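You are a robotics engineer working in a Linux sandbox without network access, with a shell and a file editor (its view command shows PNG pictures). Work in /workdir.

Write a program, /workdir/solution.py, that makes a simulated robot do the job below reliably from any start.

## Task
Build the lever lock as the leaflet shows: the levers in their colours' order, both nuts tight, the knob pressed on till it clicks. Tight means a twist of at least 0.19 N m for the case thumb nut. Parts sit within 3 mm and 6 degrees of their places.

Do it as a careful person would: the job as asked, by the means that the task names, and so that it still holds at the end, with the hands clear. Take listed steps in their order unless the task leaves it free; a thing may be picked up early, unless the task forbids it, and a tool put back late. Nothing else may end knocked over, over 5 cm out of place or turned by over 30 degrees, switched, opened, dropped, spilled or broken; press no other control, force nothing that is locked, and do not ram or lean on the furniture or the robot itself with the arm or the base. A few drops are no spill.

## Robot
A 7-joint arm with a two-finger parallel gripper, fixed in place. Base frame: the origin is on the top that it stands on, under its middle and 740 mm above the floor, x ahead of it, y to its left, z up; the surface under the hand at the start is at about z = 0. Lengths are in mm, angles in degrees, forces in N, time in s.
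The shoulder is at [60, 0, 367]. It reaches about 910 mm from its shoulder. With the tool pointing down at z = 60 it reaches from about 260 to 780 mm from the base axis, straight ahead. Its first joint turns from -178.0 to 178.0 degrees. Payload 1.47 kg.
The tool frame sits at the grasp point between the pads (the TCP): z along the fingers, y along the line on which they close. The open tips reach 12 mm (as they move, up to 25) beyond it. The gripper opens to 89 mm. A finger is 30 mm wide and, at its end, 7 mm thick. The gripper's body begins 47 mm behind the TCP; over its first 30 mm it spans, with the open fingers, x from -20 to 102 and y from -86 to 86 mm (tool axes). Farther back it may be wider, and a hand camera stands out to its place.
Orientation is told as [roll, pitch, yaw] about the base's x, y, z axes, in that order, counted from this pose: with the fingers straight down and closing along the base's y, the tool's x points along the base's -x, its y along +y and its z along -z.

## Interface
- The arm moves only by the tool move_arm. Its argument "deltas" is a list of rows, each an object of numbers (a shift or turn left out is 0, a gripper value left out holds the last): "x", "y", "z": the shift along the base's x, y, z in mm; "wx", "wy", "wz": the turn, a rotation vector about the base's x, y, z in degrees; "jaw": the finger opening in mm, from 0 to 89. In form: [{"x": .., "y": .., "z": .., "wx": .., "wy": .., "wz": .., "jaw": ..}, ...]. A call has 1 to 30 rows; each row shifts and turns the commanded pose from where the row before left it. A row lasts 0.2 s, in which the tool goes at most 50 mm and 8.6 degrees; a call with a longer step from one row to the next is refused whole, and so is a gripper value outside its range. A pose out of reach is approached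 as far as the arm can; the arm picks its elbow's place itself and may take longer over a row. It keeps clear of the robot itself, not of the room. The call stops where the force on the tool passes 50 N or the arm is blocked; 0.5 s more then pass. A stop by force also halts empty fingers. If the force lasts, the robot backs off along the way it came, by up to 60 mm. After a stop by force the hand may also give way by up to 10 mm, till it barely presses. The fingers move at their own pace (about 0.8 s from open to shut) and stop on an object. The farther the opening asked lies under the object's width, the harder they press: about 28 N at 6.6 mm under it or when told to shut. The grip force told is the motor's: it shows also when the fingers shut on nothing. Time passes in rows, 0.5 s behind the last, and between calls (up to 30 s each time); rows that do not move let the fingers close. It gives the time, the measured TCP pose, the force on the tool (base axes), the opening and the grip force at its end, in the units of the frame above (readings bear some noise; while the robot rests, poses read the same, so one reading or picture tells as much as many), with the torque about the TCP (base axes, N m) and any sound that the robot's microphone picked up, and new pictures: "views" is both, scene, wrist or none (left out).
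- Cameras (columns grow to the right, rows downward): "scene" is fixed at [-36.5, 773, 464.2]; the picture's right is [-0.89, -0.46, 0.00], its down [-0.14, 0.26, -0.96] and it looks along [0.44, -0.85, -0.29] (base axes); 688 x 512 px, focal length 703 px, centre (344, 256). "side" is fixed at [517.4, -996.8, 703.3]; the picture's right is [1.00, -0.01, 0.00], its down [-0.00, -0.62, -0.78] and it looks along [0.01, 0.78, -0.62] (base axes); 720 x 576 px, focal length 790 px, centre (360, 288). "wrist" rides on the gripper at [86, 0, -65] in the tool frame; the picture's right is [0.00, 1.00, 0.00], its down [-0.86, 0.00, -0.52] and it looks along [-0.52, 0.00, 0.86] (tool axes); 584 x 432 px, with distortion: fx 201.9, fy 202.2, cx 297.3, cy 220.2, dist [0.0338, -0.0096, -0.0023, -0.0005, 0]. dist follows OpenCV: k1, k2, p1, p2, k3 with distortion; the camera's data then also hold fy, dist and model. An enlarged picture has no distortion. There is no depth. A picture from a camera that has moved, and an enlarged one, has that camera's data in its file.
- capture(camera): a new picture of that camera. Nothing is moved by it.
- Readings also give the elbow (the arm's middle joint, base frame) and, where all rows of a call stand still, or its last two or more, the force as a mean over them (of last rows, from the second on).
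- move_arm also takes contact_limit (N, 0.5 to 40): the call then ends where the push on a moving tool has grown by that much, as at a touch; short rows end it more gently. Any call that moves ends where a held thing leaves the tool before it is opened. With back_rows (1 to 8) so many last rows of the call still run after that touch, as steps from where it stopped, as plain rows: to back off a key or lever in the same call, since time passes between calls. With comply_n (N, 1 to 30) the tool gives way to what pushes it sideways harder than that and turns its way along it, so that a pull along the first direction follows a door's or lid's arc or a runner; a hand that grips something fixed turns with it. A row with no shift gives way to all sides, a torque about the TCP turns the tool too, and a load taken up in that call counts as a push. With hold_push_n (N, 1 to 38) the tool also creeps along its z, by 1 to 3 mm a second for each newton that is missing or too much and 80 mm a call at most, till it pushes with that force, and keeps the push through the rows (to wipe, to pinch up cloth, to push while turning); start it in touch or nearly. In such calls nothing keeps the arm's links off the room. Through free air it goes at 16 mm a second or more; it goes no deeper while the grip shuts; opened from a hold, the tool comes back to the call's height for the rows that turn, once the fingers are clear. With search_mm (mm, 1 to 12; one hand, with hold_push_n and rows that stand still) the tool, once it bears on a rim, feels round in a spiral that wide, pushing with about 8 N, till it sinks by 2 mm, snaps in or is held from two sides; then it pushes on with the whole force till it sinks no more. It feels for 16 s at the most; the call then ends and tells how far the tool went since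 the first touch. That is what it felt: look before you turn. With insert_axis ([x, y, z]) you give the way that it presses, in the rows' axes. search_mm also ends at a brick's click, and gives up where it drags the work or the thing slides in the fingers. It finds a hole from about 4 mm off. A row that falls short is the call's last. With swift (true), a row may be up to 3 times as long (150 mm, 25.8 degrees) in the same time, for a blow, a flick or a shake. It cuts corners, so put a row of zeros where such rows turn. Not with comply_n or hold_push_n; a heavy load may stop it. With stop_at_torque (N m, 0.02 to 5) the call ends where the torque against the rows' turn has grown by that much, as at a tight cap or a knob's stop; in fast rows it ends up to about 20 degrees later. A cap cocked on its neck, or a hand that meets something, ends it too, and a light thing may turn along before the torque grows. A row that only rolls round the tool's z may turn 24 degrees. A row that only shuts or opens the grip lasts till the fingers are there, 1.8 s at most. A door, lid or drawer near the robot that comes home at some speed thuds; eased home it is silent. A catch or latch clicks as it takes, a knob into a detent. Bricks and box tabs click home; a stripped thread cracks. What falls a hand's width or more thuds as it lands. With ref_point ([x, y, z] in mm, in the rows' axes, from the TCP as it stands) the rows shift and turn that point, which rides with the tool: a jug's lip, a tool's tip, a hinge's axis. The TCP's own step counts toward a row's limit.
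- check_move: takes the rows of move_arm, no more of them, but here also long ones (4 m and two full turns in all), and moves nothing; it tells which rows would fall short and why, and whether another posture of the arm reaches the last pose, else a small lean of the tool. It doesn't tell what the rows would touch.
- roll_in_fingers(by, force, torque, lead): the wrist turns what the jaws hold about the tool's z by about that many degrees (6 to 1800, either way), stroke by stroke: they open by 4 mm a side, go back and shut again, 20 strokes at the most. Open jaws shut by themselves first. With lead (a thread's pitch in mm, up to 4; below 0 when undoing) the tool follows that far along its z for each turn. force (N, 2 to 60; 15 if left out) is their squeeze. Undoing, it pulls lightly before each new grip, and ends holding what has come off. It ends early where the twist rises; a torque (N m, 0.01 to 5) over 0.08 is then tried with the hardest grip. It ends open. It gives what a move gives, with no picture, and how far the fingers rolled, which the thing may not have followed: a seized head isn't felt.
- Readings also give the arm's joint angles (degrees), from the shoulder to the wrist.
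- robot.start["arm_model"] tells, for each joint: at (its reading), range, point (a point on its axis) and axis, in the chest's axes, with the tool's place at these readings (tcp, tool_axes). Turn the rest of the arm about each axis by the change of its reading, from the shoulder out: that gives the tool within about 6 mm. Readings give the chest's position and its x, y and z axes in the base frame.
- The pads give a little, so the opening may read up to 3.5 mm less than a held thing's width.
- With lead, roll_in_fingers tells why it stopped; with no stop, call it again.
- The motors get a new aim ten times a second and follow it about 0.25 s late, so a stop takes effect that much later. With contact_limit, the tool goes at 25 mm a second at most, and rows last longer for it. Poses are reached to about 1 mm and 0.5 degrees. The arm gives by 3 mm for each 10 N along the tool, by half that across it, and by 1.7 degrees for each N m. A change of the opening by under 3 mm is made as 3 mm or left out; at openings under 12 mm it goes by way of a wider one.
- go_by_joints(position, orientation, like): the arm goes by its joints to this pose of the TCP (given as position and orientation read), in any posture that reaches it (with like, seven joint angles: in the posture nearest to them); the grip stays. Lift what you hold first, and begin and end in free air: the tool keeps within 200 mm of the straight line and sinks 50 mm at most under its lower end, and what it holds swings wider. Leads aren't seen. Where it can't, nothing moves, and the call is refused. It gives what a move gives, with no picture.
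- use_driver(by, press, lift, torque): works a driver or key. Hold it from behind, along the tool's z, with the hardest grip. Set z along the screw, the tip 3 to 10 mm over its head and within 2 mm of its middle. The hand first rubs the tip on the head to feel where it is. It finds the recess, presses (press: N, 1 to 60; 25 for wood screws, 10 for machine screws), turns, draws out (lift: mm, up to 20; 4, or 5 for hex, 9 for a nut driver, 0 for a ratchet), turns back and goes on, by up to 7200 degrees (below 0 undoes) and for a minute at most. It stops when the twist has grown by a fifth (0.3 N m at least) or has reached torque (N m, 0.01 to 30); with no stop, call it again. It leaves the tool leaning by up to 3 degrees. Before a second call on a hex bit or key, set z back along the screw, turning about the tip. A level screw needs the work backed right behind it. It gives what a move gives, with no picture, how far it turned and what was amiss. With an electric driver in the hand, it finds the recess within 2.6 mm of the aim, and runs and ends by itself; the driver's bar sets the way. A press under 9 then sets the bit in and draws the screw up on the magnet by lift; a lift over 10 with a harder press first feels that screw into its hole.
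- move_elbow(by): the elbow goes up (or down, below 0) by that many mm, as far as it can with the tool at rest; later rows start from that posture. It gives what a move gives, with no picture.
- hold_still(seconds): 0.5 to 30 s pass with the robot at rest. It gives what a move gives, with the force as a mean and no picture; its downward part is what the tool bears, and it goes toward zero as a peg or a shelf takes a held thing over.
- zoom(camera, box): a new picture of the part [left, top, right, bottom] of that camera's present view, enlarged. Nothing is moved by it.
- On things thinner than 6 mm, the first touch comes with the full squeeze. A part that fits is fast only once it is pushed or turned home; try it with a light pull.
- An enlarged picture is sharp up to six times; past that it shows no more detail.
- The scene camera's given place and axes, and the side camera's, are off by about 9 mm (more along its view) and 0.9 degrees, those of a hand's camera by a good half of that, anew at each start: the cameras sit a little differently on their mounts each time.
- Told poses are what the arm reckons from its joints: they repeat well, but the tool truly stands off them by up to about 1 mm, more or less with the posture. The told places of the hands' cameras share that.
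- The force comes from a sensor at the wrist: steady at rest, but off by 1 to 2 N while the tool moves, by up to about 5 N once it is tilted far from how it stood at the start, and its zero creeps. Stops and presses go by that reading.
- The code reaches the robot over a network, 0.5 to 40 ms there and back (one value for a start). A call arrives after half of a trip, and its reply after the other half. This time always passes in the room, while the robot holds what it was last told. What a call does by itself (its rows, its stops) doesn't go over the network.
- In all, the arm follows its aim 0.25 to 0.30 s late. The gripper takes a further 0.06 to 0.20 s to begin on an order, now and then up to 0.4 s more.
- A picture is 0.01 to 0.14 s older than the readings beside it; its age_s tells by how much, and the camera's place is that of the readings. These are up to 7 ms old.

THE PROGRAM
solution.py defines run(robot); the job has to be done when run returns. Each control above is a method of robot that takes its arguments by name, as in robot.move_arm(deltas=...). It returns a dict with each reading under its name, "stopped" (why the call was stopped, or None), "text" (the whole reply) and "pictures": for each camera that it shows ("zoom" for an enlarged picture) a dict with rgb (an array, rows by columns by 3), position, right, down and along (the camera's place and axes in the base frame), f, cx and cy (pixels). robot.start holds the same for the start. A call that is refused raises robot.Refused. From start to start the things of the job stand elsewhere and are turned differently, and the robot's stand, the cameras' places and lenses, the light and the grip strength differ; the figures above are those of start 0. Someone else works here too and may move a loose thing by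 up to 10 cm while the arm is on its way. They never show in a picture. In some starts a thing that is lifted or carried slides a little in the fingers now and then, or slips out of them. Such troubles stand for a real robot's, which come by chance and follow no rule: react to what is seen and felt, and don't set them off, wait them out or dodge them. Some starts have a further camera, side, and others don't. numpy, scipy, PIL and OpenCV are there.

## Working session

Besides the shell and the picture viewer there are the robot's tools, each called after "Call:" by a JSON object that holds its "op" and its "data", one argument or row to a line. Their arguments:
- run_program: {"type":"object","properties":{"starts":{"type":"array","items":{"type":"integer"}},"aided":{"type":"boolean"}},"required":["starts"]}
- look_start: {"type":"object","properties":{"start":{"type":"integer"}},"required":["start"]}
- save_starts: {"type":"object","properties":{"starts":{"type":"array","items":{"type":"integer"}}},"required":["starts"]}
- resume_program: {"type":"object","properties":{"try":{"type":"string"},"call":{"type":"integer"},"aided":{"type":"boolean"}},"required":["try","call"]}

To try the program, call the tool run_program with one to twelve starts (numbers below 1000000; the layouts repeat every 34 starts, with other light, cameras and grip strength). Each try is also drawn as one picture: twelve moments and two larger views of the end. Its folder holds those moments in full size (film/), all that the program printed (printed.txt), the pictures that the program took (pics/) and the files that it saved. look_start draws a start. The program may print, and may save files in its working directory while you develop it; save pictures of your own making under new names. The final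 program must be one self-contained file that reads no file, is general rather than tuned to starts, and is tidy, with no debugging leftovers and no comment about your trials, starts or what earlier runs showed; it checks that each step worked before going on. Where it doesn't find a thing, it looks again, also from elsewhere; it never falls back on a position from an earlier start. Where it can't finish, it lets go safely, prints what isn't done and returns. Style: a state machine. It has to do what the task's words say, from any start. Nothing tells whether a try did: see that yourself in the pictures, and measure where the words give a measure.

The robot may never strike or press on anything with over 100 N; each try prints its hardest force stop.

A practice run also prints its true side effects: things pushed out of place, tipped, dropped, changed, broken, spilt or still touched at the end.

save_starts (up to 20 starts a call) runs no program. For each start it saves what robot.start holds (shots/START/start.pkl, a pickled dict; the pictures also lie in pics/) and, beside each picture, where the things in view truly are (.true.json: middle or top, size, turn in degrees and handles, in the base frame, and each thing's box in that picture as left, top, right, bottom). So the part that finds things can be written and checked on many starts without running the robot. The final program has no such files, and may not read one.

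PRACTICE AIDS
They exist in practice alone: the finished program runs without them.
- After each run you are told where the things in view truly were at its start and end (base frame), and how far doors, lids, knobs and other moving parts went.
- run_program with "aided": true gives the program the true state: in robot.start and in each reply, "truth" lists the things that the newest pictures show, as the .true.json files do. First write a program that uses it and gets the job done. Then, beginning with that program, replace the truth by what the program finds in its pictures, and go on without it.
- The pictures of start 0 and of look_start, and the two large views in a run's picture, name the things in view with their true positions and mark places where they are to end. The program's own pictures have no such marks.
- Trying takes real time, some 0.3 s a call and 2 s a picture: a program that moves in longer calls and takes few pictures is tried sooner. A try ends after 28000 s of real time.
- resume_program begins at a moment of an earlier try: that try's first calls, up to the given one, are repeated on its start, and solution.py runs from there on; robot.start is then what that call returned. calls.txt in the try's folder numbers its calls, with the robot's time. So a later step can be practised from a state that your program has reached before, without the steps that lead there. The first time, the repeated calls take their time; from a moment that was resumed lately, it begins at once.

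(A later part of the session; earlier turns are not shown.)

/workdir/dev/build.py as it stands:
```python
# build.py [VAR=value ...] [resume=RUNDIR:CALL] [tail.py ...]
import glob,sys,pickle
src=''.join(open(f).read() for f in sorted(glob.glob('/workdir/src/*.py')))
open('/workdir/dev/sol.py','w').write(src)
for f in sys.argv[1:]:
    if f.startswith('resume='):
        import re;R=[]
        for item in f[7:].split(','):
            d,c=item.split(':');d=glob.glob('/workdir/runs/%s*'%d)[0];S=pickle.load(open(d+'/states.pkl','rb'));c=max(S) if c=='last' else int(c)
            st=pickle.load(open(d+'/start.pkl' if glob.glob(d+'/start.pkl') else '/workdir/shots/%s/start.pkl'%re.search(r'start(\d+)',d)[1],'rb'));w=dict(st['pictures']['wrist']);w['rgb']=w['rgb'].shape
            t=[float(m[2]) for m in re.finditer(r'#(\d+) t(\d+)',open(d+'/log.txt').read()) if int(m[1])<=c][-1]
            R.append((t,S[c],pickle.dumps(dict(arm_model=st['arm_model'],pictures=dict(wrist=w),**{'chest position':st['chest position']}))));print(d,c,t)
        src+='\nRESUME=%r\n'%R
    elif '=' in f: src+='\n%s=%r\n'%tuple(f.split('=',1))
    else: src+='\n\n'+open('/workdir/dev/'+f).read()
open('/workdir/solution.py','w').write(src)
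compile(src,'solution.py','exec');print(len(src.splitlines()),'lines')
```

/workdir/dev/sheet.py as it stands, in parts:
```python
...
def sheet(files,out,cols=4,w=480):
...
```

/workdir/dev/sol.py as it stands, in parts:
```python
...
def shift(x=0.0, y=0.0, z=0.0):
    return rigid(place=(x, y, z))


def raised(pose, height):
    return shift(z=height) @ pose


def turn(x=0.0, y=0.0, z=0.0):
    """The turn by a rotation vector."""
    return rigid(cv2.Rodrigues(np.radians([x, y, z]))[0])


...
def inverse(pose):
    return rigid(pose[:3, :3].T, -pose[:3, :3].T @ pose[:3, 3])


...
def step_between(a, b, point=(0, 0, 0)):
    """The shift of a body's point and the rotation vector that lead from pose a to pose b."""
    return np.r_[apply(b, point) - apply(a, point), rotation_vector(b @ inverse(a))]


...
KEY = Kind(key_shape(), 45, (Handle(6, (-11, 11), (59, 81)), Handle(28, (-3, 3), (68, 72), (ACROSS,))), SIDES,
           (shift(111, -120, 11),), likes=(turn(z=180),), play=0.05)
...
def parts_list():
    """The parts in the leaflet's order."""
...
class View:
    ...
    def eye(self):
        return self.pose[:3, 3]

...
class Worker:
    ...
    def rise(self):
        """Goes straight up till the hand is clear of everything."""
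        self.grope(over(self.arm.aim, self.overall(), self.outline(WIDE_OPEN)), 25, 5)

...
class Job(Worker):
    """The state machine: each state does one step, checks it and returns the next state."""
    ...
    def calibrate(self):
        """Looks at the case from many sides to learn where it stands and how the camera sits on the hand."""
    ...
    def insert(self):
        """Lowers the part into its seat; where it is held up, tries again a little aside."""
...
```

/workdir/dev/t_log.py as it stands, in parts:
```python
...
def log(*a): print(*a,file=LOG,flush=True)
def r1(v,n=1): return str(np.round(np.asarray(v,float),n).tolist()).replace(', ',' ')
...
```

Call:
{"op": "run_program", "data": {
  "starts": [150,153,154,165,166,167,176,178]
}}

```text
start 150: the program ran to its end; ended at 1173 s after 861 calls; force stops 0; side effects: none; picture: runs/049_start150/film.png
truly, at the start (base frame, mm): dead bolt middle [317.0, -129.0, 31.0], turned 45.0 degrees; red lock lever middle [340.0, 39.0, 21.0], turned -45.0 degrees; yellow lock lever middle [258.0, -43.0, 21.0], turned -45.0 degrees; green lock lever middle [381.0, 80.0, 21.0], turned -45.0 degrees; blue lock lever middle [217.0, -84.0, 21.0], turned -45.0 degrees; white lock lever middle [299.0, -2.0, 21.0], turned -45.0 degrees; key curtain middle [577.0, -521.0, 9.0], turned -44.0 degrees; latch follower middle [583.0, -385.0, 25.0], turned -45.0 degrees; latch bolt middle [390.0, -18.0, 20.0], turned 45.0 degrees; bolt keep middle [505.0, -477.0, 22.0], turned 176.0 degrees; clear lock cover middle [698.0, -295.0, 27.0], turned -45.0 degrees; knob spindle middle [428.0, -293.0, 41.0], turned -45.0 degrees; bit key middle [474.0, -339.0, 53.0], turned -45.0 degrees; case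 thumb nut middle [270.0, -375.0, 7.0], turned -151.0 degrees; case thumb nut middle [319.0, -190.0, 18.0], turned -105.0 degrees; door knob middle [652.0, -429.0, 33.0], turned -49.0 degrees
truly, at the end (base frame, mm): dead bolt middle [483.0, -213.0, 46.0], turned -45.0 degrees; red lock lever middle [466.0, -197.0, 38.0], turned -45.0 degrees; yellow lock lever middle [466.0, -198.0, 41.0], turned -46.0 degrees; green lock lever middle [467.0, -197.0, 44.0], turned -44.0 degrees; blue lock lever middle [466.0, -197.0, 47.0], turned -45.0 degrees; white lock lever middle [467.0, -197.0, 50.0], turned -45.0 degrees; key curtain middle [493.0, -184.0, 45.0], turned -45.0 degrees; latch follower middle [468.0, -128.0, 47.0], turned -44.0 degrees; latch bolt middle [528.0, -177.0, 42.0], turned -45.0 degrees; bolt keep middle [545.0, -242.0, 45.0], turned -45.0 degrees; clear lock cover middle [480.0, -176.0, 68.0], turned -45.0 degrees; knob spindle middle [474.0, -123.0, 62.0], turned -44.0 degrees; bit key middle [493.0, -183.0, 75.0], turned -45.0 degrees; case thumb nut middle [520.0, -210.0, 72.0], turned 24.0 degrees; case thumb nut middle [418.0, -157.0, 72.0], turned 51.0 degrees; door knob middle [474.0, -123.0, 90.0], turned -74.0 degrees
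Trouble: the fingers did not close on the first nut
The lock is built.

start 153: the program ran to its end; ended at 1169 s after 858 calls; force stops 0; side effects: none; picture: runs/049_start153/film.png
truly, at the start (base frame, mm): dead bolt middle [281.0, -93.0, 31.0], turned 45.0 degrees; red lock lever middle [305.0, 74.0, 21.0], turned -45.0 degrees; yellow lock lever middle [223.0, -8.0, 21.0], turned -45.0 degrees; green lock lever middle [346.0, 115.0, 21.0], turned -45.0 degrees; blue lock lever middle [182.0, -49.0, 21.0], turned -45.0 degrees; white lock lever middle [264.0, 33.0, 21.0], turned -45.0 degrees; key curtain middle [513.0, -308.0, 23.0], turned -45.0 degrees; latch follower middle [548.0, -350.0, 25.0], turned -45.0 degrees; latch bolt middle [374.0, 8.0, 20.0], turned 28.0 degrees; bolt keep middle [383.0, -342.0, 16.0], turned -119.0 degrees; clear lock cover middle [663.0, -260.0, 27.0], turned -45.0 degrees; knob spindle middle [392.0, -258.0, 41.0], turned -45.0 degrees; bit key middle [438.0, -304.0, 53.0], turned -45.0 degrees; case thumb nut middle [309.0, -239.0, 9.0], turned -12.0 degrees; case thumb nut middle [216.0, -267.0, 7.0], turned -98.0 degrees; door knob middle [608.0, -382.0, 33.0], turned -45.0 degrees
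truly, at the end (base frame, mm): dead bolt middle [448.0, -177.0, 46.0], turned -45.0 degrees; red lock lever middle [431.0, -161.0, 38.0], turned -45.0 degrees; yellow lock lever middle [432.0, -161.0, 41.0], turned -45.0 degrees; green lock lever middle [431.0, -161.0, 44.0], turned -45.0 degrees; blue lock lever middle [432.0, -161.0, 47.0], turned -45.0 degrees; white lock lever middle [432.0, -161.0, 50.0], turned -45.0 degrees; key curtain middle [458.0, -147.0, 45.0], turned -45.0 degrees; latch follower middle [433.0, -92.0, 47.0], turned -45.0 degrees; latch bolt middle [492.0, -140.0, 42.0], turned -45.0 degrees; bolt keep middle [510.0, -206.0, 45.0], turned -45.0 degrees; clear lock cover middle [445.0, -140.0, 68.0], turned -45.0 degrees; knob spindle middle [439.0, -87.0, 62.0], turned -44.0 degrees; bit key middle [458.0, -147.0, 75.0], turned -45.0 degrees; case thumb nut middle [383.0, -121.0, 72.0], turned -118.0 degrees; case thumb nut middle [485.0, -174.0, 72.0], turned 93.0 degrees; door knob middle [439.0, -87.0, 90.0], turned -10.0 degrees
Trouble: the fingers did not close on the first nut
The lock is built.

start 154: the program ran to its end; ended at 1179 s after 812 calls; force stops 0; side effects: none; picture: runs/049_start154/film.png
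truly, at the start (base frame, mm): dead bolt middle [281.0, -93.0, 31.0], turned 45.0 degrees; red lock lever middle [305.0, 74.0, 21.0], turned -45.0 degrees; yellow lock lever middle [223.0, -8.0, 21.0], turned -45.0 degrees; green lock lever middle [346.0, 115.0, 21.0], turned -45.0 degrees; blue lock lever middle [182.0, -49.0, 21.0], turned -45.0 degrees; white lock lever middle [264.0, 33.0, 21.0], turned -45.0 degrees; key curtain middle [646.0, -447.0, 9.0], turned -136.0 degrees; latch follower middle [593.0, -460.0, 25.0], turned 79.0 degrees; latch bolt middle [422.0, 21.0, 20.0], turned 63.0 degrees; bolt keep middle [489.0, -449.0, 16.0], turned 57.0 degrees; clear lock cover middle [663.0, -260.0, 27.0], turned -45.0 degrees; knob spindle middle [392.0, -258.0, 41.0], turned -45.0 degrees; bit key middle [438.0, -304.0, 53.0], turned -45.0 degrees; case thumb nut middle [232.0, -241.0, 7.0], turned 3.0 degrees; case thumb nut middle [356.0, -358.0, 7.0], turned 151.0 degrees; door knob middle [608.0, -382.0, 33.0], turned -45.0 degrees
truly, at the end (base frame, mm): dead bolt middle [447.0, -177.0, 46.0], turned -45.0 degrees; red lock lever middle [431.0, -161.0, 38.0], turned -45.0 degrees; yellow lock lever middle [431.0, -162.0, 41.0], turned -45.0 degrees; green lock lever middle [431.0, -162.0, 44.0], turned -45.0 degrees; blue lock lever middle [431.0, -162.0, 47.0], turned -45.0 degrees; white lock lever middle [432.0, -162.0, 50.0], turned -45.0 degrees; key curtain middle [457.0, -148.0, 45.0], turned -45.0 degrees; latch follower middle [433.0, -94.0, 47.0], turned -44.0 degrees; latch bolt middle [492.0, -140.0, 42.0], turned -46.0 degrees; bolt keep middle [510.0, -206.0, 45.0], turned -46.0 degrees; clear lock cover middle [445.0, -141.0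, 68.0], turned -45.0 degrees; knob spindle middle [439.0, -88.0, 62.0], turned -44.0 degrees; bit key middle [457.0, -148.0, 75.0], turned -45.0 degrees; case thumb nut middle [382.0, -121.0, 72.0], turned 158.0 degrees; case thumb nut middle [485.0, -175.0, 72.0], turned -51.0 degrees; door knob middle [439.0, -88.0, 90.0], turned -22.0 degrees
Trouble: the curtain slipped
The lock is built.

start 165: the program ran to its end; ended at 1572 s after 1380 calls; force stops 0; side effects: none; picture: runs/049_start165/film.png
truly, at the start (base frame, mm): dead bolt middle [317.0, -58.0, 31.0], turned 45.0 degrees; red lock lever middle [340.0, 110.0, 21.0], turned -45.0 degrees; yellow lock lever middle [258.0, 28.0, 21.0], turned -45.0 degrees; green lock lever middle [381.0, 151.0, 21.0], turned -45.0 degrees; blue lock lever middle [217.0, -13.0, 21.0], turned -45.0 degrees; white lock lever middle [299.0, 69.0, 21.0], turned -45.0 degrees; key curtain middle [548.0, -272.0, 23.0], turned -45.0 degrees; latch follower middle [603.0, -416.0, 25.0], turned 106.0 degrees; latch bolt middle [424.0, 93.0, 20.0], turned 56.0 degrees; bolt keep middle [511.0, -404.0, 16.0], turned 48.0 degrees; clear lock cover middle [698.0, -224.0, 27.0], turned -45.0 degrees; knob spindle middle [428.0, -223.0, 41.0], turned -45.0 degrees; bit key middle [474.0, -269.0, 53.0], turned -45.0 degrees; case thumb nut middle [388.0, -329.0, 7.0], turned 99.0 degrees; case thumb nut middle [330.0, -252.0, 7.0], turned -94.0 degrees; door knob middle [749.0, -442.0, 21.0], turned -159.0 degrees
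truly, at the end (base frame, mm): dead bolt middle [483.0, -143.0, 46.0], turned -45.0 degrees; red lock lever middle [467.0, -127.0, 38.0], turned -45.0 degrees; yellow lock lever middle [466.0, -127.0, 41.0], turned -45.0 degrees; green lock lever middle [466.0, -127.0, 44.0], turned -44.0 degrees; blue lock lever middle [467.0, -127.0, 47.0], turned -44.0 degrees; white lock lever middle [467.0, -127.0, 50.0], turned -45.0 degrees; key curtain middle [492.0, -113.0, 45.0], turned -42.0 degrees; latch follower middle [469.0, -58.0, 47.0], turned -45.0 degrees; latch bolt middle [527.0, -106.0, 42.0], turned -45.0 degrees; bolt keep middle [545.0, -172.0, 45.0], turned -45.0 degrees; clear lock cover middle [479.0, -106.0, 68.0], turned -45.0 degrees; knob spindle middle [473.0, -53.0, 63.0], turned -45.0 degrees; bit key middle [474.0, -269.0, 53.0], turned -45.0 degrees; case thumb nut middle [418.0, -87.0, 72.0], turned -87.0 degrees; case thumb nut middle [520.0, -140.0, 72.0], turned 77.0 degrees; door knob middle [470.0, -52.0, 90.0], turned -49.0 degrees
Trouble: the knob is fast but does not sit as it should
Trouble: the knob is fast but does not sit as it should
Trouble: the knob is fast but does not sit as it should
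Trouble: the knob is fast but does not sit as it should
Trouble: the knob is fast but does not sit as it should
Trouble: the knob is fast but does not sit as it should
Trouble: the knob is fast but does not sit as it should
Trouble: the knob is fast but does not sit as it should
Trouble: the knob is fast but does not sit as it should
Not done: knob, key

start 166: the program ran to its end; ended at 1214 s after 852 calls; force stops 0; side effects: none; picture: runs/049_start166/film.png
truly, at the start (base frame, mm): dead bolt middle [246.0, -199.0, 31.0], turned 45.0 degrees; red lock lever middle [269.0, -32.0, 21.0], turned -45.0 degrees; yellow lock lever middle [187.0, -114.0, 21.0], turned -45.0 degrees; green lock lever middle [310.0, 9.0, 21.0], turned -45.0 degrees; blue lock lever middle [146.0, -155.0, 21.0], turned -45.0 degrees; white lock lever middle [228.0, -73.0, 21.0], turned -45.0 degrees; key curtain middle [515.0, -450.0, 23.0], turned -136.0 degrees; latch follower middle [481.0, -583.0, 14.0], turned -79.0 degrees; latch bolt middle [412.0, -93.0, 20.0], turned 127.0 degrees; bolt keep middle [331.0, -478.0, 16.0], turned 58.0 degrees; clear lock cover middle [627.0, -366.0, 27.0], turned -45.0 degrees; knob spindle middle [357.0, -364.0, 41.0], turned -45.0 degrees; bit key middle [403.0, -410.0, 53.0], turned -45.0 degrees; case thumb nut middle [254.0, -388.0, 7.0], turned 19.0 degrees; case thumb nut middle [344.0, -412.0, 12.0], turned 133.0 degrees; door knob middle [573.0, -488.0, 33.0], turned -45.0 degrees
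truly, at the end (base frame, mm): dead bolt middle [413.0, -284.0, 46.0], turned -45.0 degrees; red lock lever middle [396.0, -267.0, 38.0], turned -45.0 degrees; yellow lock lever middle [397.0, -268.0, 41.0], turned -45.0 degrees; green lock lever middle [396.0, -268.0, 44.0], turned -45.0 degrees; blue lock lever middle [397.0, -268.0, 47.0], turned -45.0 degrees; white lock lever middle [397.0, -268.0, 50.0], turned -45.0 degrees; key curtain middle [423.0, -255.0, 45.0], turned -45.0 degrees; latch follower middle [398.0, -199.0, 47.0], turned -44.0 degrees; latch bolt middle [457.0, -247.0, 42.0], turned -45.0 degrees; bolt keep middle [475.0, -312.0, 45.0], turned -45.0 degrees; clear lock cover middle [409.0, -247.0, 68.0], turned -45.0 degrees; knob spindle middle [403.0, -194.0, 62.0], turned -44.0 degrees; bit key middle [422.0, -254.0, 75.0], turned -45.0 degrees; case thumb nut middle [450.0, -281.0, 72.0], turned 173.0 degrees; case thumb nut middle [348.0, -227.0, 72.0], turned -31.0 degrees; door knob middle [403.0, -194.0, 90.0], turned -40.0 degrees
Trouble: the second nut slipped
Trouble: the second nut slipped
The lock is built.

start 167: the program ran to its end; ended at 1013 s after 703 calls; force stops 0; side effects: none; picture: runs/049_start167/film.png
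truly, at the start (base frame, mm): dead bolt middle [293.0, -37.0, 24.0], turned 44.0 degrees; red lock lever middle [340.0, 110.0, 21.0], turned -45.0 degrees; yellow lock lever middle [258.0, 28.0, 21.0], turned -45.0 degrees; green lock lever middle [381.0, 151.0, 21.0], turned -45.0 degrees; blue lock lever middle [217.0, -13.0, 21.0], turned -45.0 degrees; white lock lever middle [299.0, 69.0, 21.0], turned -45.0 degrees; key curtain middle [606.0, -404.0, 23.0], turned -16.0 degrees; latch follower middle [583.0, -315.0, 25.0], turned -45.0 degrees; latch bolt middle [546.0, 6.0, 20.0], turned 157.0 degrees; bolt keep middle [449.0, -364.0, 16.0], turned -95.0 degrees; clear lock cover middle [698.0, -224.0, 27.0], turned -45.0 degrees; knob spindle middle [428.0, -223.0, 41.0], turned -45.0 degrees; bit key middle [474.0, -269.0, 53.0], turned -45.0 degrees; case thumb nut middle [366.0, -258.0, 7.0], turned -172.0 degrees; case thumb nut middle [274.0, -272.0, 7.0], turned 135.0 degrees; door knob middle [686.0, -371.0, 33.0], turned 125.0 degrees
truly, at the end (base frame, mm): dead bolt middle [484.0, -142.0, 46.0], turned -45.0 degrees; red lock lever middle [467.0, -126.0, 38.0], turned -45.0 degrees; yellow lock lever middle [467.0, -126.0, 41.0], turned -45.0 degrees; green lock lever middle [467.0, -126.0, 44.0], turned -45.0 degrees; blue lock lever middle [467.0, -126.0, 47.0], turned -46.0 degrees; white lock lever middle [467.0, -126.0, 50.0], turned -45.0 degrees; key curtain middle [494.0, -113.0, 45.0], turned -45.0 degrees; latch follower middle [469.0, -57.0, 47.0], turned -44.0 degrees; latch bolt middle [528.0, -105.0, 42.0], turned -45.0 degrees; bolt keep middle [545.0, -170.0, 45.0], turned -45.0 degrees; clear lock cover middle [480.0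, -105.0, 68.0], turned -45.0 degrees; knob spindle middle [475.0, -51.0, 62.0], turned -44.0 degrees; bit key middle [493.0, -112.0, 75.0], turned -45.0 degrees; case thumb nut middle [521.0, -139.0, 72.0], turned -98.0 degrees; case thumb nut middle [418.0, -85.0, 72.0], turned -48.0 degrees; door knob middle [475.0, -51.0, 90.0], turned -150.0 degrees
The lock is built.

start 176: the program ran to its end; ended at 1202 s after 900 calls; force stops 0; side effects: none; picture: runs/049_start176/film.png
truly, at the start (base frame, mm): dead bolt middle [250.0, -135.0, 24.0], turned 43.0 degrees; red lock lever middle [305.0, 3.0, 21.0], turned -45.0 degrees; yellow lock lever middle [223.0, -79.0, 21.0], turned -45.0 degrees; green lock lever middle [346.0, 45.0, 21.0], turned -45.0 degrees; blue lock lever middle [182.0, -120.0, 21.0], turned -45.0 degrees; white lock lever middle [264.0, -38.0, 21.0], turned -45.0 degrees; key curtain middle [513.0, -378.0, 23.0], turned -45.0 degrees; latch follower middle [659.0, -512.0, 8.0], turned 85.0 degrees; latch bolt middle [389.0, -57.0, 20.0], turned 45.0 degrees; bolt keep middle [471.0, -537.0, 22.0], turned -24.0 degrees; clear lock cover middle [663.0, -330.0, 27.0], turned -45.0 degrees; knob spindle middle [392.0, -329.0, 41.0], turned -45.0 degrees; bit key middle [438.0, -375.0, 53.0], turned -45.0 degrees; case thumb nut middle [328.0, -365.0, 7.0], turned 73.0 degrees; case thumb nut middle [248.0, -311.0, 7.0], turned 140.0 degrees; door knob middle [608.0, -453.0, 33.0], turned -45.0 degrees
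truly, at the end (base frame, mm): dead bolt middle [448.0, -249.0, 46.0], turned -45.0 degrees; red lock lever middle [432.0, -232.0, 38.0], turned -45.0 degrees; yellow lock lever middle [432.0, -232.0, 41.0], turned -45.0 degrees; green lock lever middle [432.0, -232.0, 44.0], turned -45.0 degrees; blue lock lever middle [432.0, -233.0, 47.0], turned -45.0 degrees; white lock lever middle [432.0, -232.0, 50.0], turned -45.0 degrees; key curtain middle [458.0, -218.0, 45.0], turned -46.0 degrees; latch follower middle [434.0, -164.0, 47.0], turned -44.0 degrees; latch bolt middle [493.0, -212.0, 42.0], turned -45.0 degrees; bolt keep middle [510.0, -277.0, 45.0], turned -45.0 degrees; clear lock cover middle [445.0, -212.0, 68.0], turned -45.0 degrees; knob spindle middle [440.0, -159.0, 62.0], turned -44.0 degrees; bit key middle [458.0, -218.0, 75.0], turned -45.0 degrees; case thumb nut middle [383.0, -192.0, 72.0], turned -62.0 degrees; case thumb nut middle [485.0, -245.0, 72.0], turned -57.0 degrees; door knob middle [440.0, -159.0, 90.0], turned -15.0 degrees
Trouble: no grip was found for the follower
Trouble: no grip was found for the follower
The lock is built.

start 178: the program ran to its end; ended at 1117 s after 793 calls; force stops 0; side effects: none; picture: runs/049_start178/film.png
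truly, at the start (base frame, mm): dead bolt middle [330.0, -132.0, 31.0], turned 56.0 degrees; red lock lever middle [340.0, 39.0, 21.0], turned -45.0 degrees; yellow lock lever middle [258.0, -43.0, 21.0], turned -45.0 degrees; green lock lever middle [381.0, 80.0, 21.0], turned -45.0 degrees; blue lock lever middle [217.0, -84.0, 21.0], turned -45.0 degrees; white lock lever middle [299.0, -2.0, 21.0], turned -45.0 degrees; key curtain middle [527.0, -513.0, 12.0], turned 7.0 degrees; latch follower middle [583.0, -385.0, 25.0], turned -45.0 degrees; latch bolt middle [613.0, -119.0, 20.0], turned 147.0 degrees; bolt keep middle [421.0, -402.0, 15.0], turned -133.0 degrees; clear lock cover middle [698.0, -295.0, 27.0], turned -45.0 degrees; knob spindle middle [428.0, -293.0, 41.0], turned -45.0 degrees; bit key middle [474.0, -339.0, 53.0], turned -45.0 degrees; case thumb nut middle [322.0, -331.0, 7.0], turned -84.0 degrees; case thumb nut middle [354.0, -257.0, 18.0], turned 119.0 degrees; door knob middle [677.0, -430.0, 33.0], turned -83.0 degrees
truly, at the end (base frame, mm): dead bolt middle [482.0, -214.0, 46.0], turned -45.0 degrees; red lock lever middle [466.0, -197.0, 38.0], turned -45.0 degrees; yellow lock lever middle [467.0, -197.0, 41.0], turned -45.0 degrees; green lock lever middle [467.0, -197.0, 44.0], turned -45.0 degrees; blue lock lever middle [466.0, -197.0, 47.0], turned -45.0 degrees; white lock lever middle [467.0, -197.0, 50.0], turned -45.0 degrees; key curtain middle [493.0, -184.0, 45.0], turned -45.0 degrees; latch follower middle [469.0, -129.0, 47.0], turned -44.0 degrees; latch bolt middle [528.0, -176.0, 42.0], turned -45.0 degrees; bolt keep middle [544.0, -242.0, 45.0], turned -45.0 degrees; clear lock cover middle [480.0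, -176.0, 68.0], turned -45.0 degrees; knob spindle middle [475.0, -123.0, 62.0], turned -44.0 degrees; bit key middle [492.0, -183.0, 75.0], turned -45.0 degrees; case thumb nut middle [520.0, -210.0, 72.0], turned 80.0 degrees; case thumb nut middle [418.0, -157.0, 72.0], turned -88.0 degrees; door knob middle [475.0, -123.0, 90.0], turned -53.0 degrees
The lock is built.
```

```bash
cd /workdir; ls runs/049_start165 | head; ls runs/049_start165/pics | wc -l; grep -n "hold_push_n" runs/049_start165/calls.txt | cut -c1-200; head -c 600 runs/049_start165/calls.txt
```

```text
calls.txt
film
film.png
pics
printed.txt
solution.py
1176
1 5.0 s move_arm
2 8.0 s move_arm
3 8.0 s zoom
4 8.1 s zoom
5 8.1 s zoom
6 8.2 s zoom
7 8.2 s zoom
8 8.2 s zoom
9 9.9 s check_move
10 12.1 s move_arm
11 12.1 s zoom
12 12.5 s check_move
13 15.1 s move_arm
14 15.1 s zoom
15 15.5 s check_move
16 19.2 s move_arm
17 19.3 s zoom
18 19.6 s check_move
19 22.2 s move_arm
20 22.3 s zoom
21 22.7 s check_move
22 28.1 s move_arm
23 28.1 s zoom
24 28.5 s check_move
25 32.3 s move_arm
26 32.3 s zoom
27 32.7 s check_move
28 35.3 s move_arm
29 35.3 s zoom
30 35.8 s check_move
31 39.5 s move_arm
32 39.6 s zoom
33 40.1 s check_move
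34 42.6 s move_arm
35 42.7 s 
```

View /workdir/runs/049_start165/film.png

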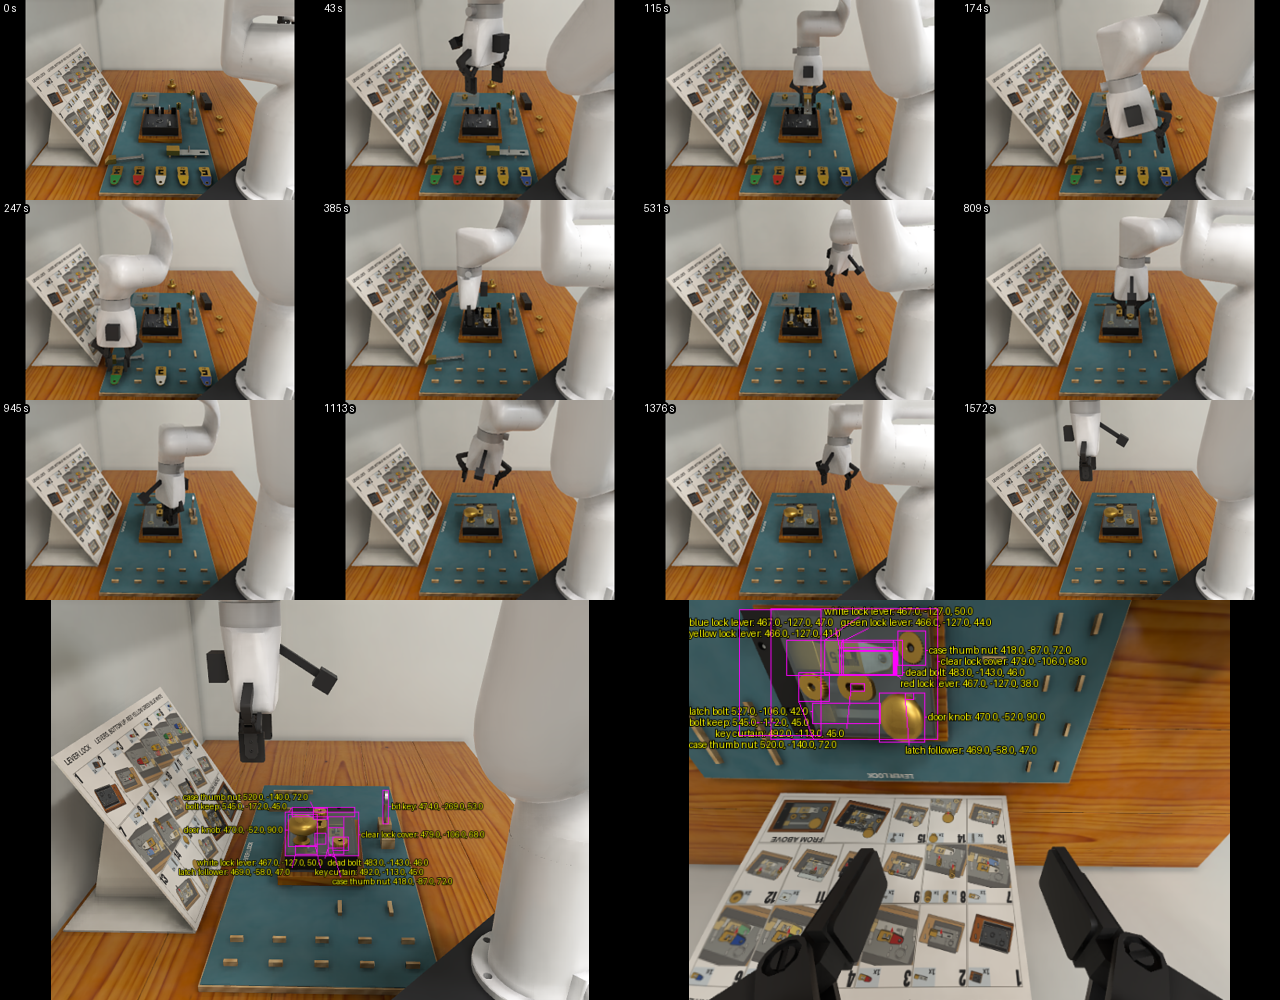

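```bash
cd /workdir && awk '$2>980 && $2<1130' runs/049_start165/calls.txt | awk '{printf "%s:%s:%s ", $1,$2,substr($4,1,4)}'; echo; ls runs/049_start165/pics | sed -n '1,4p;700,704p'; cat runs/049_start165/pics/$(ls runs/049_start165/pics | grep json | sed -n 300p)
```

```text
703:981.0:move 704:981.0:zoom 705:981.1:zoom 706:982.3:move 707:982.4:zoom 708:982.5:zoom 709:983.5:move 710:989.9:move 711:990.9:move 712:992.6:move 713:993.8:move 714:993.9:zoom 715:994.2:chec 716:998.5:move 717:998.6:zoom 718:998.9:chec 719:1001.4:move 720:1001.5:zoom 721:1005.7:chec 722:1008.7:move 723:1008.7:zoom 724:1010.9:move 725:1013.7:move 726:1015.4:move 727:1016.8:move 728:1016.8:zoom 729:1018.6:move 730:1018.6:chec 731:1024.2:move 732:1024.2:zoom 733:1027.3:move 734:1029.5:move 735:1030.5:move 736:1032.3:move 737:1033.5:move 738:1033.7:chec 739:1036.3:move 740:1036.3:zoom 741:1036.6:chec 742:1043.2:move 743:1045.6:move 744:1045.6:zoom 745:1047.1:chec 746:1054.3:move 747:1055.2:move 748:1055.3:zoom 749:1057.5:move 750:1060.2:move 751:1061.8:move 752:1063.1:move 753:1063.2:zoom 754:1064.6:move 755:1064.6:chec 756:1069.8:move 757:1069.8:zoom 758:1069.9:zoom 759:1071.2:move 760:1071.3:zoom 761:1071.3:zoom 762:1072.4:move 763:1073.3:move 764:1078.5:move 765:1079.8:move 766:1081.7:move 767:1082.9:move 768:1082.9:zoom 769:1083.1:chec 770:1086.9:move 771:1090.8:move 772:1093.1:move 773:1095.9:move 774:1098.7:move 775:1101.7:move 776:1104.0:move 777:1104.0:zoom 778:1104.5:chec 779:1107.4:move 780:1107.5:zoom 781:1107.8:chec 782:1113.1:move 783:1113.2:zoom 784:1113.4:zoom 785:1114.6:move 786:1114.9:chec 787:1117.2:move 788:1117.3:zoom 789:1117.3:zoom 790:1117.4:zoom 791:1117.4:zoom 792:1117.6:chec 793:1120.6:move 794:1120.6:zoom 795:1120.7:zoom 796:1120.7:zoom 797:1120.8:zoom 798:1121.0:chec 799:1123.2:move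 800:1123.2:zoom 801:1123.2:zoom 802:1123.3:zoom 803:1123.3:zoom 804:1123.5:chec 805:1126.1:move 806:1126.1:zoom 807:1126.2:zoom 808:1126.2:zoom 809:1126.3:zoom 810:1126.5:chec 811:1128.7:move 812:1128.7:zoom 813:1128.7:zoom 814:1128.8:zoom 815:1128.8:zoom 816:1129.0:chec 
000_scene.json
000_scene.png
000_side.json
000_side.png
206_zoom.png
209_zoom.json
209_zoom.png
212_zoom.json
212_zoom.png
{"position": [523.9, -200.1, 325.9], "right": [-0.4449, 0.8956, -0.0043], "down": [0.7674, 0.3836, 0.5139], "along": [0.4619, 0.2254, -0.8579], "f": 627.0, "cx": -38.8, "cy": 664.5, "age_s": 0.036}
```

```bash
cd /workdir && ls runs/049_start165/pics | grep png | awk -F_ '$1>=700 && $1<=790' | tr '\n' ' '; cat dev/sheet.py | head -20
```

```text
736_zoom.png 739_zoom.png 743_zoom.png 747_zoom.png 752_zoom.png 755_zoom.png 756_zoom.png 758_zoom.png 759_zoom.png 765_zoom.png 769_zoom.png 772_zoom.png 775_zoom.png 780_zoom.png 784_zoom.png import sys,cv2,numpy as np
def sheet(files,out,cols=4,w=480):
    import os
    if os.path.exists(out): os.remove(out)
    ims=[]
    for f in files:
        im=cv2.imread(f) if isinstance(f,str) else f
        h=int(im.shape[0]*w/im.shape[1]); im=cv2.resize(im,(w,h),interpolation=cv2.INTER_AREA if im.shape[1]>w else cv2.INTER_CUBIC)
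        if isinstance(f,str): cv2.putText(im,f[-28:],(3,14),0,0.45,(0,255,255),1)
        ims.append(im)
    H=max(i.shape[0] for i in ims)
    rows=(len(ims)+cols-1)//cols
    S=np.zeros((rows*H,cols*w,3),np.uint8)
    for i,im in enumerate(ims): S[(i//cols)*H:(i//cols)*H+im.shape[0],(i%cols)*w:(i%cols+1)*w]=im
    cv2.imwrite(out,S)
if __name__=='__main__':
    sheet(sys.argv[4:],sys.argv[1],int(sys.argv[2]),int(sys.argv[3]))
```

```bash
cd /workdir && python3 - <<'EOF'
import glob,sys
sys.path.insert(0,'dev')
from sheet import sheet
z=[int(l.split()[0]) for l in open('runs/049_start165/calls.txt') if l.strip().endswith('zoom')]
p=sorted(glob.glob('runs/049_start165/pics/*_zoom.png'),key=lambda f:int(f.split('/')[-1].split('_')[0]))
print(len(z),len(p));m=dict(zip(z,p))
sheet([m[c] for c in (714,757,760,768,777,780,783,784)],'dev/s.png',4,380)
print([m[c][-12:] for c in (714,757,760,768,777,780,783,784)])
EOF
```

```text
585 585
['765_zoom.png', '810_zoom.png', '813_zoom.png', '821_zoom.png', '830_zoom.png', '833_zoom.png', '837_zoom.png', '838_zoom.png']
```

View /workdir/dev/s.png

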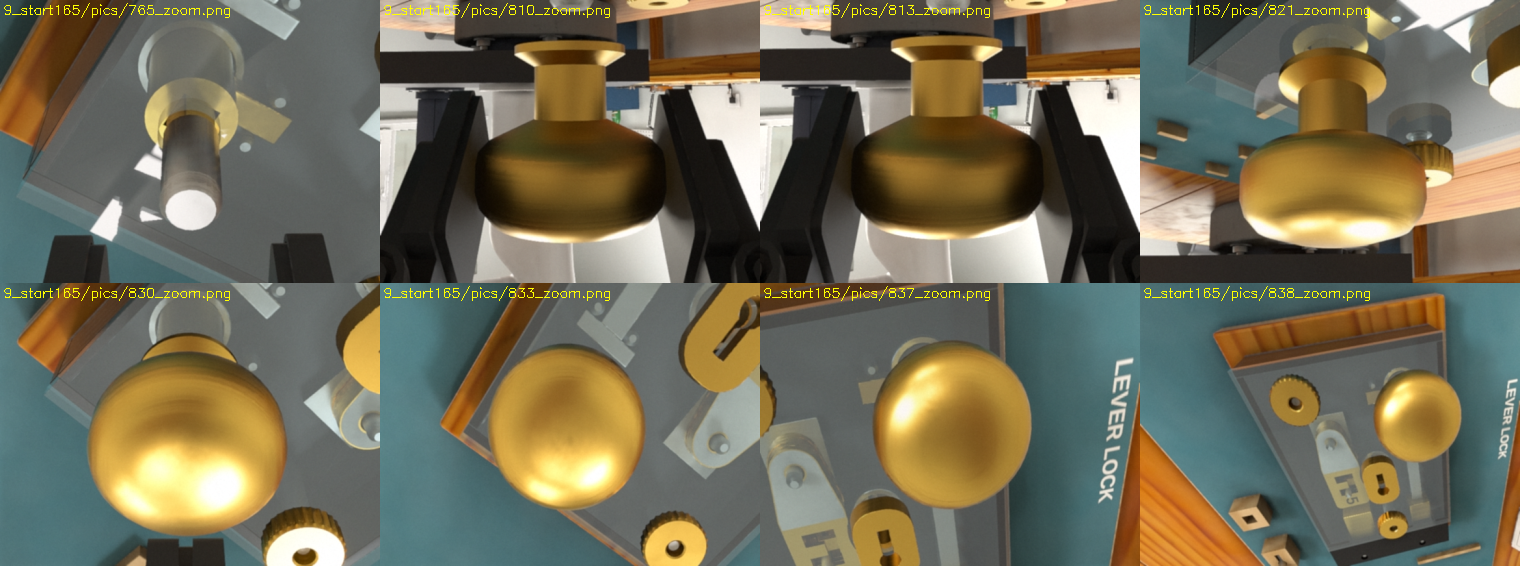

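```bash
cd /workdir && for r in 048_start136 048_start149 042_start121; do n=$(grep -n "== press" runs/$r/log.txt | head -1 | cut -d: -f1); sed -n "$((n-2)),$((n+22))p" runs/$r/log.txt | grep -v "miss \[" | sed 's/move_a //; s/^ *//' | cut -c1-170 | head -14; echo; done; grep -h "fit_in_seat knob" runs/0{33,35,41,42,43,48}*/log.txt | sed 's/.*score/score/' | awk '{print $(NF-4),$(NF-3),$(NF-2),$NF}' | tr '\n' ';' | cut -c1-2500; sed -n '/^def spindle_shape/,/^def key_shape/p' src/c_models.py
```

```text
case 0.31 seen 1092 0.3s 
== seated knob call 792 real 1258 mem 359
== press knob call 792 real 1258 mem 359
#794 t1083 n11 d[2.7 41.7 -37.2] -> [-41.9 34.9 157.9] F[-0.6 0.7 0.9] M[-0.1 -0.07 0.0] w0.0 j[-63 32 52 119 -36 46 -65] 
#795 t1087 n18 d[-0.0 -0.1 -24.0] contact=3.0 -> [-41.8 35.0 138.1] F[-0.7 0.3 1.5] M[-0.06 -0.07 0.0] w0.0 j[-62 35 50 119 -39 44 -63] stopped in row 17: TOUCH; the comm
#796 t1089 n9 d[-0.3 -0.4 0.0] hold_pu=8 -> [-40.3 34.9 137.7] F[-1.1 0.2 8.5] M[-0.16 -0.02 0.01] w0.0 j[-62 35 50 119 -39 44 -63] 
#797 t1092 n10 d[-1.3 0.8 0.0] hold_pu=14 -> [-40.5 35.6 137.5] F[-1.3 -0.2 13.7] M[-0.19 0.03 0.01] w0.0 j[-61 35 50 119 -40 44 -63] 
#798 t1094 n10 d[-1.6 0.1 0.0] hold_pu=20 -> [-40.5 34.4 136.3] F[-1.7 -0.7 19.1] M[-0.23 0.08 0.01] w0.0 j[-61 34 50 119 -40 44 -62]  heard:snap
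SOUND heard: snap
#799 t1097 n9 d[0.0 0.0 50.0] -> [-44.6 33.2 175.8] F[-0.6 0.7 0.6] M[-0.1 -0.07 0.0] w0.0 j[-65 29 55 120 -33 47 -66] 
== verify knob call 799 real 1291 mem 359
F82 fit_in_seat knob score 0.70 seen 124 moved [0.5 1.4 0.4 -0.1 0.1 -0.0] at [-41.5 35.4 90.4] tilt 0.1
== seated knob call 800 real 1291 mem 359
== next_part knob call 800 real 1291 mem 359

F89 fit_in_seat knob score 0.60 seen 176 moved [0.4 -0.1 1.1 0.3 -0.5 0.0] at [-41.6 33.9 91.1] tilt 0.6
== seated knob call 899 real 1435 mem 431
== press knob call 899 real 1435 mem 431
#901 t1226 n9 d[-11.2 6.3 4.3] -> [-41.4 33.8 157.8] F[0.2 -0.7 -0.4] M[0.08 0.03 0.0] w0.0 j[-31 4 17 145 -2 32 18]  stops so far:1, the hardest at 50 N
#902 t1230 n18 d[-0.0 0.0 -24.0] contact=3.0 -> [-41.0 34.4 137.6] F[0.4 -0.7 0.1] M[0.08 0.08 0.0] w0.0 j[-30 7 17 145 -4 28 19] stopped in row 17: TOUCH; the commanded 
#903 t1233 n9 d[-0.9 0.2 0.0] hold_pu=8 -> [-40.5 34.4 137.4] F[-0.5 0.1 7.9] M[0.06 0.1 0.01] w0.0 j[-30 7 17 146 -4 27 19]  stops so far:1, the hardest at 50 N
#904 t1235 n10 d[-1.3 0.5 0.0] hold_pu=14 -> [-40.5 34.7 136.1] F[-1.0 -0.2 14.0] M[0.13 0.17 0.01] w0.0 j[-30 7 16 146 -4 27 20]  heard:snap stops so far:1, the hardest 
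SOUND heard: snap
#905 t1238 n9 d[0.0 0.0 50.0] -> [-43.6 32.9 178.7] F[0.3 -0.5 -0.2] M[0.07 0.05 -0.01] w0.0 j[-30 -1 17 146 0 35 16]  stops so far:1, the hardest at 50 N
== verify knob call 905 real 1457 mem 431
F90 fit_in_seat knob score 0.76 seen 132 moved [1.3 0.6 0.4 -0.1 0.2 0.0] at [-40.7 34.6 90.4] tilt 0.3
== seated knob call 906 real 1458 mem 431
== next_part knob call 906 real 1458 mem 431
== inspect key call 906 real 1458 mem 431

F77 fit_in_seat knob score 0.78 seen 99 moved [1.0 -0.0 2.1 0.1 0.6 0.0] at [-41.0 34.0 92.1] tilt 0.6
== seated knob call 709 real 1358 mem 370
== press knob call 709 real 1358 mem 370
#711 t1041 n7 d[1.2 -4.2 3.1] -> [-41.0 33.3 158.7] F[-0.5 0.1 0.4] M[0.0 -0.11 0.01] w0.0 j[-6 15 -19 130 7 36 45] 
#712 t1045 n18 d[0.2 0.1 -24.0] contact=3.0 -> [-40.5 33.9 137.4] F[-0.4 0.5 1.7] M[-0.02 -0.09 0.01] w0.0 j[-6 18 -18 131 9 33 44] stopped in row 18: TOUCH; the commande
#713 t1048 n9 d[-0.2 0.3 0.0] hold_pu=8 -> [-39.1 34.8 136.9] F[-1.2 0.2 7.8] M[-0.09 -0.17 0.02] w0.0 j[-6 18 -18 131 10 32 44] 
#714 t1050 n10 d[-1.9 0.6 0.0] hold_pu=14 -> [-37.9 34.1 136.6] F[-0.3 0.0 13.6] M[-0.13 -0.2 0.0] w0.0 j[-6 18 -18 131 10 32 44] 
#715 t1053 n11 d[-2.2 2.0 0.0] hold_pu=20 -> [-38.4 34.2 135.2] F[-0.9 -1.6 20.1] M[-0.21 -0.22 0.01] w0.0 j[-6 18 -18 132 10 31 44]  heard:snap
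SOUND heard: snap
#716 t1056 n9 d[0.0 0.0 50.0] -> [-45.5 33.2 172.8] F[-0.2 0.7 0.6] M[-0.09 -0.07 0.01] w0.0 j[-5 12 -20 131 6 38 46] 
== verify knob call 716 real 1395 mem 370
F78 fit_in_seat knob score 0.75 seen 124 moved [-0.8 0.3 0.7 0.1 0.1 0.0] at [-42.8 34.3 90.7] tilt 0.2
== seated knob call 717 real 1396 mem 370
== next_part knob call 717 real 1396 mem 370

[-42.2 34.0 91.0] 0.1;[-42.4 33.5 90.4] 0.3;[-42.4 33.3 92.0] 1.5;[-40.9 33.5 90.7] 0.1;[-42.4 34.2 91.5] 0.3;[-42.1 35.1 90.5] 1.3;[-41.3 35.0 92.3] 0.1;[-42.3 34.3 90.5] 0.1;[-41.7 33.9 91.1] 0.1;[-40.9 34.5 90.4] 0.1;[-40.8 33.2 91.9] 0.2;[-40.6 33.9 90.4] 0.1;[-42.0 33.1 91.5] 3.0;[-41.0 33.9 90.5] 0.4;[-42.3 33.4 91.3] 0.2;[-42.1 33.6 90.3] 0.3;[-41.5 34.3 92.6] 1.4;[-41.7 34.1 90.5] 0.7;[-41.8 34.3 91.4] 0.3;[-43.2 34.6 90.5] 0.2;[-41.5 33.2 91.9] 0.3;[-42.3 34.4 90.5] 0.2;[-42.3 33.6 90.9] 0.4;[-42.0 34.4 90.5] 0.1;[-41.3 34.1 91.5] 0.6;[-42.6 34.4 90.5] 1.3;[-41.3 33.3 92.0] 0.3;[-41.5 33.1 90.4] 0.2;[-42.5 34.3 91.3] 0.3;[-42.3 33.6 90.4] 0.3;[-41.6 33.4 92.0] 0.4;[-42.6 34.8 90.4] 0.1;[-41.1 33.5 92.3] 0.2;[-42.5 34.3 90.4] 1.3;[-40.9 34.0 92.0] 4.0;[-40.6 34.7 90.5] 0.2;[-42.0 33.2 91.1] 0.1;[-41.4 33.5 90.5] 0.1;[-41.0 33.8 91.1] 0.4;[-40.7 34.4 90.2] 0.4;[-40.9 34.0 92.1] 0.2;[-41.1 33.1 90.4] 0.2;[-41.2 34.6 91.0] 0.2;[-40.9 33.7 90.6] 0.9;[-42.0 34.2 91.8] 0.4;[-42.4 33.6 90.6] 0.1;[-41.2 33.9 92.3] 0.2;[-42.1 34.1 90.5] 0.0;[-42.4 33.7 91.2] 0.2;[-41.5 34.8 90.4] 0.4;[-41.0 34.0 92.1] 0.6;[-42.8 34.3 90.7] 0.2;[-41.9 33.1 92.0] 0.3;[-41.7 33.5 90.5] 0.6;[-42.1 33.4 91.3] 0.2;[-41.5 33.9 90.4] 0.2;[-41.3 34.7 91.9] 0.5;[-41.7 34.1 90.3] 0.2;[-41.2 34.2 91.8] 0.4;[-41.9 34.1 90.6] 0.2;[-42.4 35.1 91.3] 0.2;[-41.8 35.0 90.5] 0.2;[-42.1 33.8 91.2] 0.1;[-42.6 33.0 90.4] 0.3;[-41.2 33.9 91.1] 0.2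;[-42.0 34.0 90.4] 1.4;[-42.5 33.6 91.1] 0.1;[-40.8 35.1 90.3] 0.3;[-42.5 33.3 91.5] 0.3;[-40.9 33.8 90.3] 0.1;[-41.5 35.4 90.4] 0.1;[-41.0 33.9 90.5] 0.2;[-42.6 34.2 91.2] 0.5;[-41.2 34.7 90.3] 0.1;[-40.4 33.7 90.5] 0.2;[-42.8 33.7 90.4] 0.3;[-41.6 33.9 91.1] 0.6;[-40.7 34.6 90.4] 0.3;
def spindle_shape():
    return Shape(block(-3.9, 3.9, -3.9, 3.9, 0, 35), pin(0, 0, 5.7, 35, 59, 4.5, 3))


def knob_shape():
    under = [(23 * np.cos(a) ** 0.81, 32 - 12.6 * np.sin(a) ** 0.52) for a in np.radians(np.arange(60, 0, -7.5))]
    dome = [(23 * np.cos(a) ** 0.56, 32 + 12 * np.sin(a) ** 0.85) for a in np.radians(np.arange(0, 90, 7.5))]
    return Shape(Lathe([(6.2, 0), (14, 0), (14, 2), (9, 5), (9, 18), *under, *dome, (0, 44), (0, 24), (6.2, 24)]))


def key_shape():
```

Call:
{"op": "save_starts", "data": {
  "starts": [165]
}}

```text
shots/165: start.pkl, pics/000_scene.true.json, pics/000_wrist.true.json, pics/000_side.true.json
```

```bash
cd /workdir && python3 - <<'EOF'
import sys,pickle
sys.path.insert(0,'dev')
from sol import *
kit=shift(480.6,-105.6,0)@turn(z=-45)
P=parts_list();S={}
for c in (768,776):
    poses=[(kit@p.seat,i<14) for i,p in enumerate(P)]
    poses[14]=(raised(poses[14][0],1.5*(c==768)),False);poses[15]=(kit@KEY.homes[0],False)
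    S[c]=pickle.dumps((c,kit,np.eye(4),poses,1))
pickle.dump(S,open('runs/049_start165/states.pkl','wb'))
open('runs/049_start165/log.txt','w').write('#768 t1083\n#776 t1104\n')
EOF
cat > dev/t_cal.py <<'EOF'
# ---- development tail (after t_log.py): calibrates anew on resuming a plain run; FAST=1 marks the next part fast
_np=Job.next_part;CAL=[]
def next_part(s):
    if not CAL:
        CAL.append(1);k=s.kit;s.rise();s.calibrate();log('  calibrated',r1(step_between(k,s.kit)))
        for p in s.parts: p.pose=s.kit@inverse(k)@p.pose
        next(p for p in s.parts if not p.done).fast=bool(globals().get('FAST'))
    return _np(s)
Job.next_part=next_part
EOF
```

```text
(no output)
```

```bash
cd /workdir && python3 dev/build.py STOP=1 resume=049_start165:768 t_log.py t_cal.py
```

```text
/workdir/runs/049_start165 768 1083.0
2538 lines
```

Call:
{"op": "resume_program", "data": {
  "try": "049_start165",
  "call": 768
}}

```text
start 165: the program ran to its end; ended at 1443 s after 492 calls; force stops 0; side effects: none; picture: runs/051_start165/film.png
truly, at the start (base frame, mm): dead bolt middle [317.0, -58.0, 31.0], turned 45.0 degrees; red lock lever middle [340.0, 110.0, 21.0], turned -45.0 degrees; yellow lock lever middle [258.0, 28.0, 21.0], turned -45.0 degrees; green lock lever middle [381.0, 151.0, 21.0], turned -45.0 degrees; blue lock lever middle [217.0, -13.0, 21.0], turned -45.0 degrees; white lock lever middle [299.0, 69.0, 21.0], turned -45.0 degrees; key curtain middle [548.0, -272.0, 23.0], turned -45.0 degrees; latch follower middle [603.0, -416.0, 25.0], turned 106.0 degrees; latch bolt middle [424.0, 93.0, 20.0], turned 56.0 degrees; bolt keep middle [511.0, -404.0, 16.0], turned 48.0 degrees; clear lock cover middle [698.0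, -224.0, 27.0], turned -45.0 degrees; knob spindle middle [428.0, -223.0, 41.0], turned -45.0 degrees; bit key middle [474.0, -269.0, 53.0], turned -45.0 degrees; case thumb nut middle [388.0, -329.0, 7.0], turned 99.0 degrees; case thumb nut middle [330.0, -252.0, 7.0], turned -94.0 degrees; door knob middle [749.0, -442.0, 21.0], turned -159.0 degrees
truly, at the end (base frame, mm): dead bolt middle [483.0, -143.0, 46.0], turned -45.0 degrees; red lock lever middle [467.0, -127.0, 38.0], turned -45.0 degrees; yellow lock lever middle [466.0, -127.0, 41.0], turned -45.0 degrees; green lock lever middle [466.0, -127.0, 44.0], turned -44.0 degrees; blue lock lever middle [467.0, -127.0, 47.0], turned -44.0 degrees; white lock lever middle [467.0, -127.0, 50.0], turned -45.0 degrees; key curtain middle [492.0, -113.0, 45.0], turned -42.0 degrees; latch follower middle [469.0, -59.0, 47.0], turned -45.0 degrees; latch bolt middle [527.0, -106.0, 42.0], turned -45.0 degrees; bolt keep middle [545.0, -172.0, 45.0], turned -45.0 degrees; clear lock cover middle [479.0, -106.0, 68.0], turned -45.0 degrees; knob spindle middle [474.0, -53.0, 62.0], turned -45.0 degrees; bit key middle [474.0, -269.0, 53.0], turned -45.0 degrees; case thumb nut middle [418.0, -87.0, 72.0], turned -87.0 degrees; case thumb nut middle [520.0, -140.0, 72.0], turned 77.0 degrees; door knob middle [475.0, -53.0, 91.0], turned -48.0 degrees
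Trouble: the views of the case do not agree
Trouble: the lock case was not found
Trouble: the lock case was not found
Trouble: the lock case was not found
Trouble: the lock case was not found
Trouble: the lock case was not found
Trouble: the lock case was not found
Trouble: the lock case was not found
Trouble: the lock case was not found
Trouble: the lock case was not found
Trouble: the lock case was not found
Trouble: the lock case was not found
Trouble: the lock case was not found
Trouble: the lock case was not found
Trouble: the views of the case do not agree
Trouble: the lock case was not found
Trouble: the lock case was not found
Trouble: the lock case was not found
Trouble: the lock case was not found
Trouble: the lock case was not found
Trouble: the lock case was not found
Not done: knob, key
```

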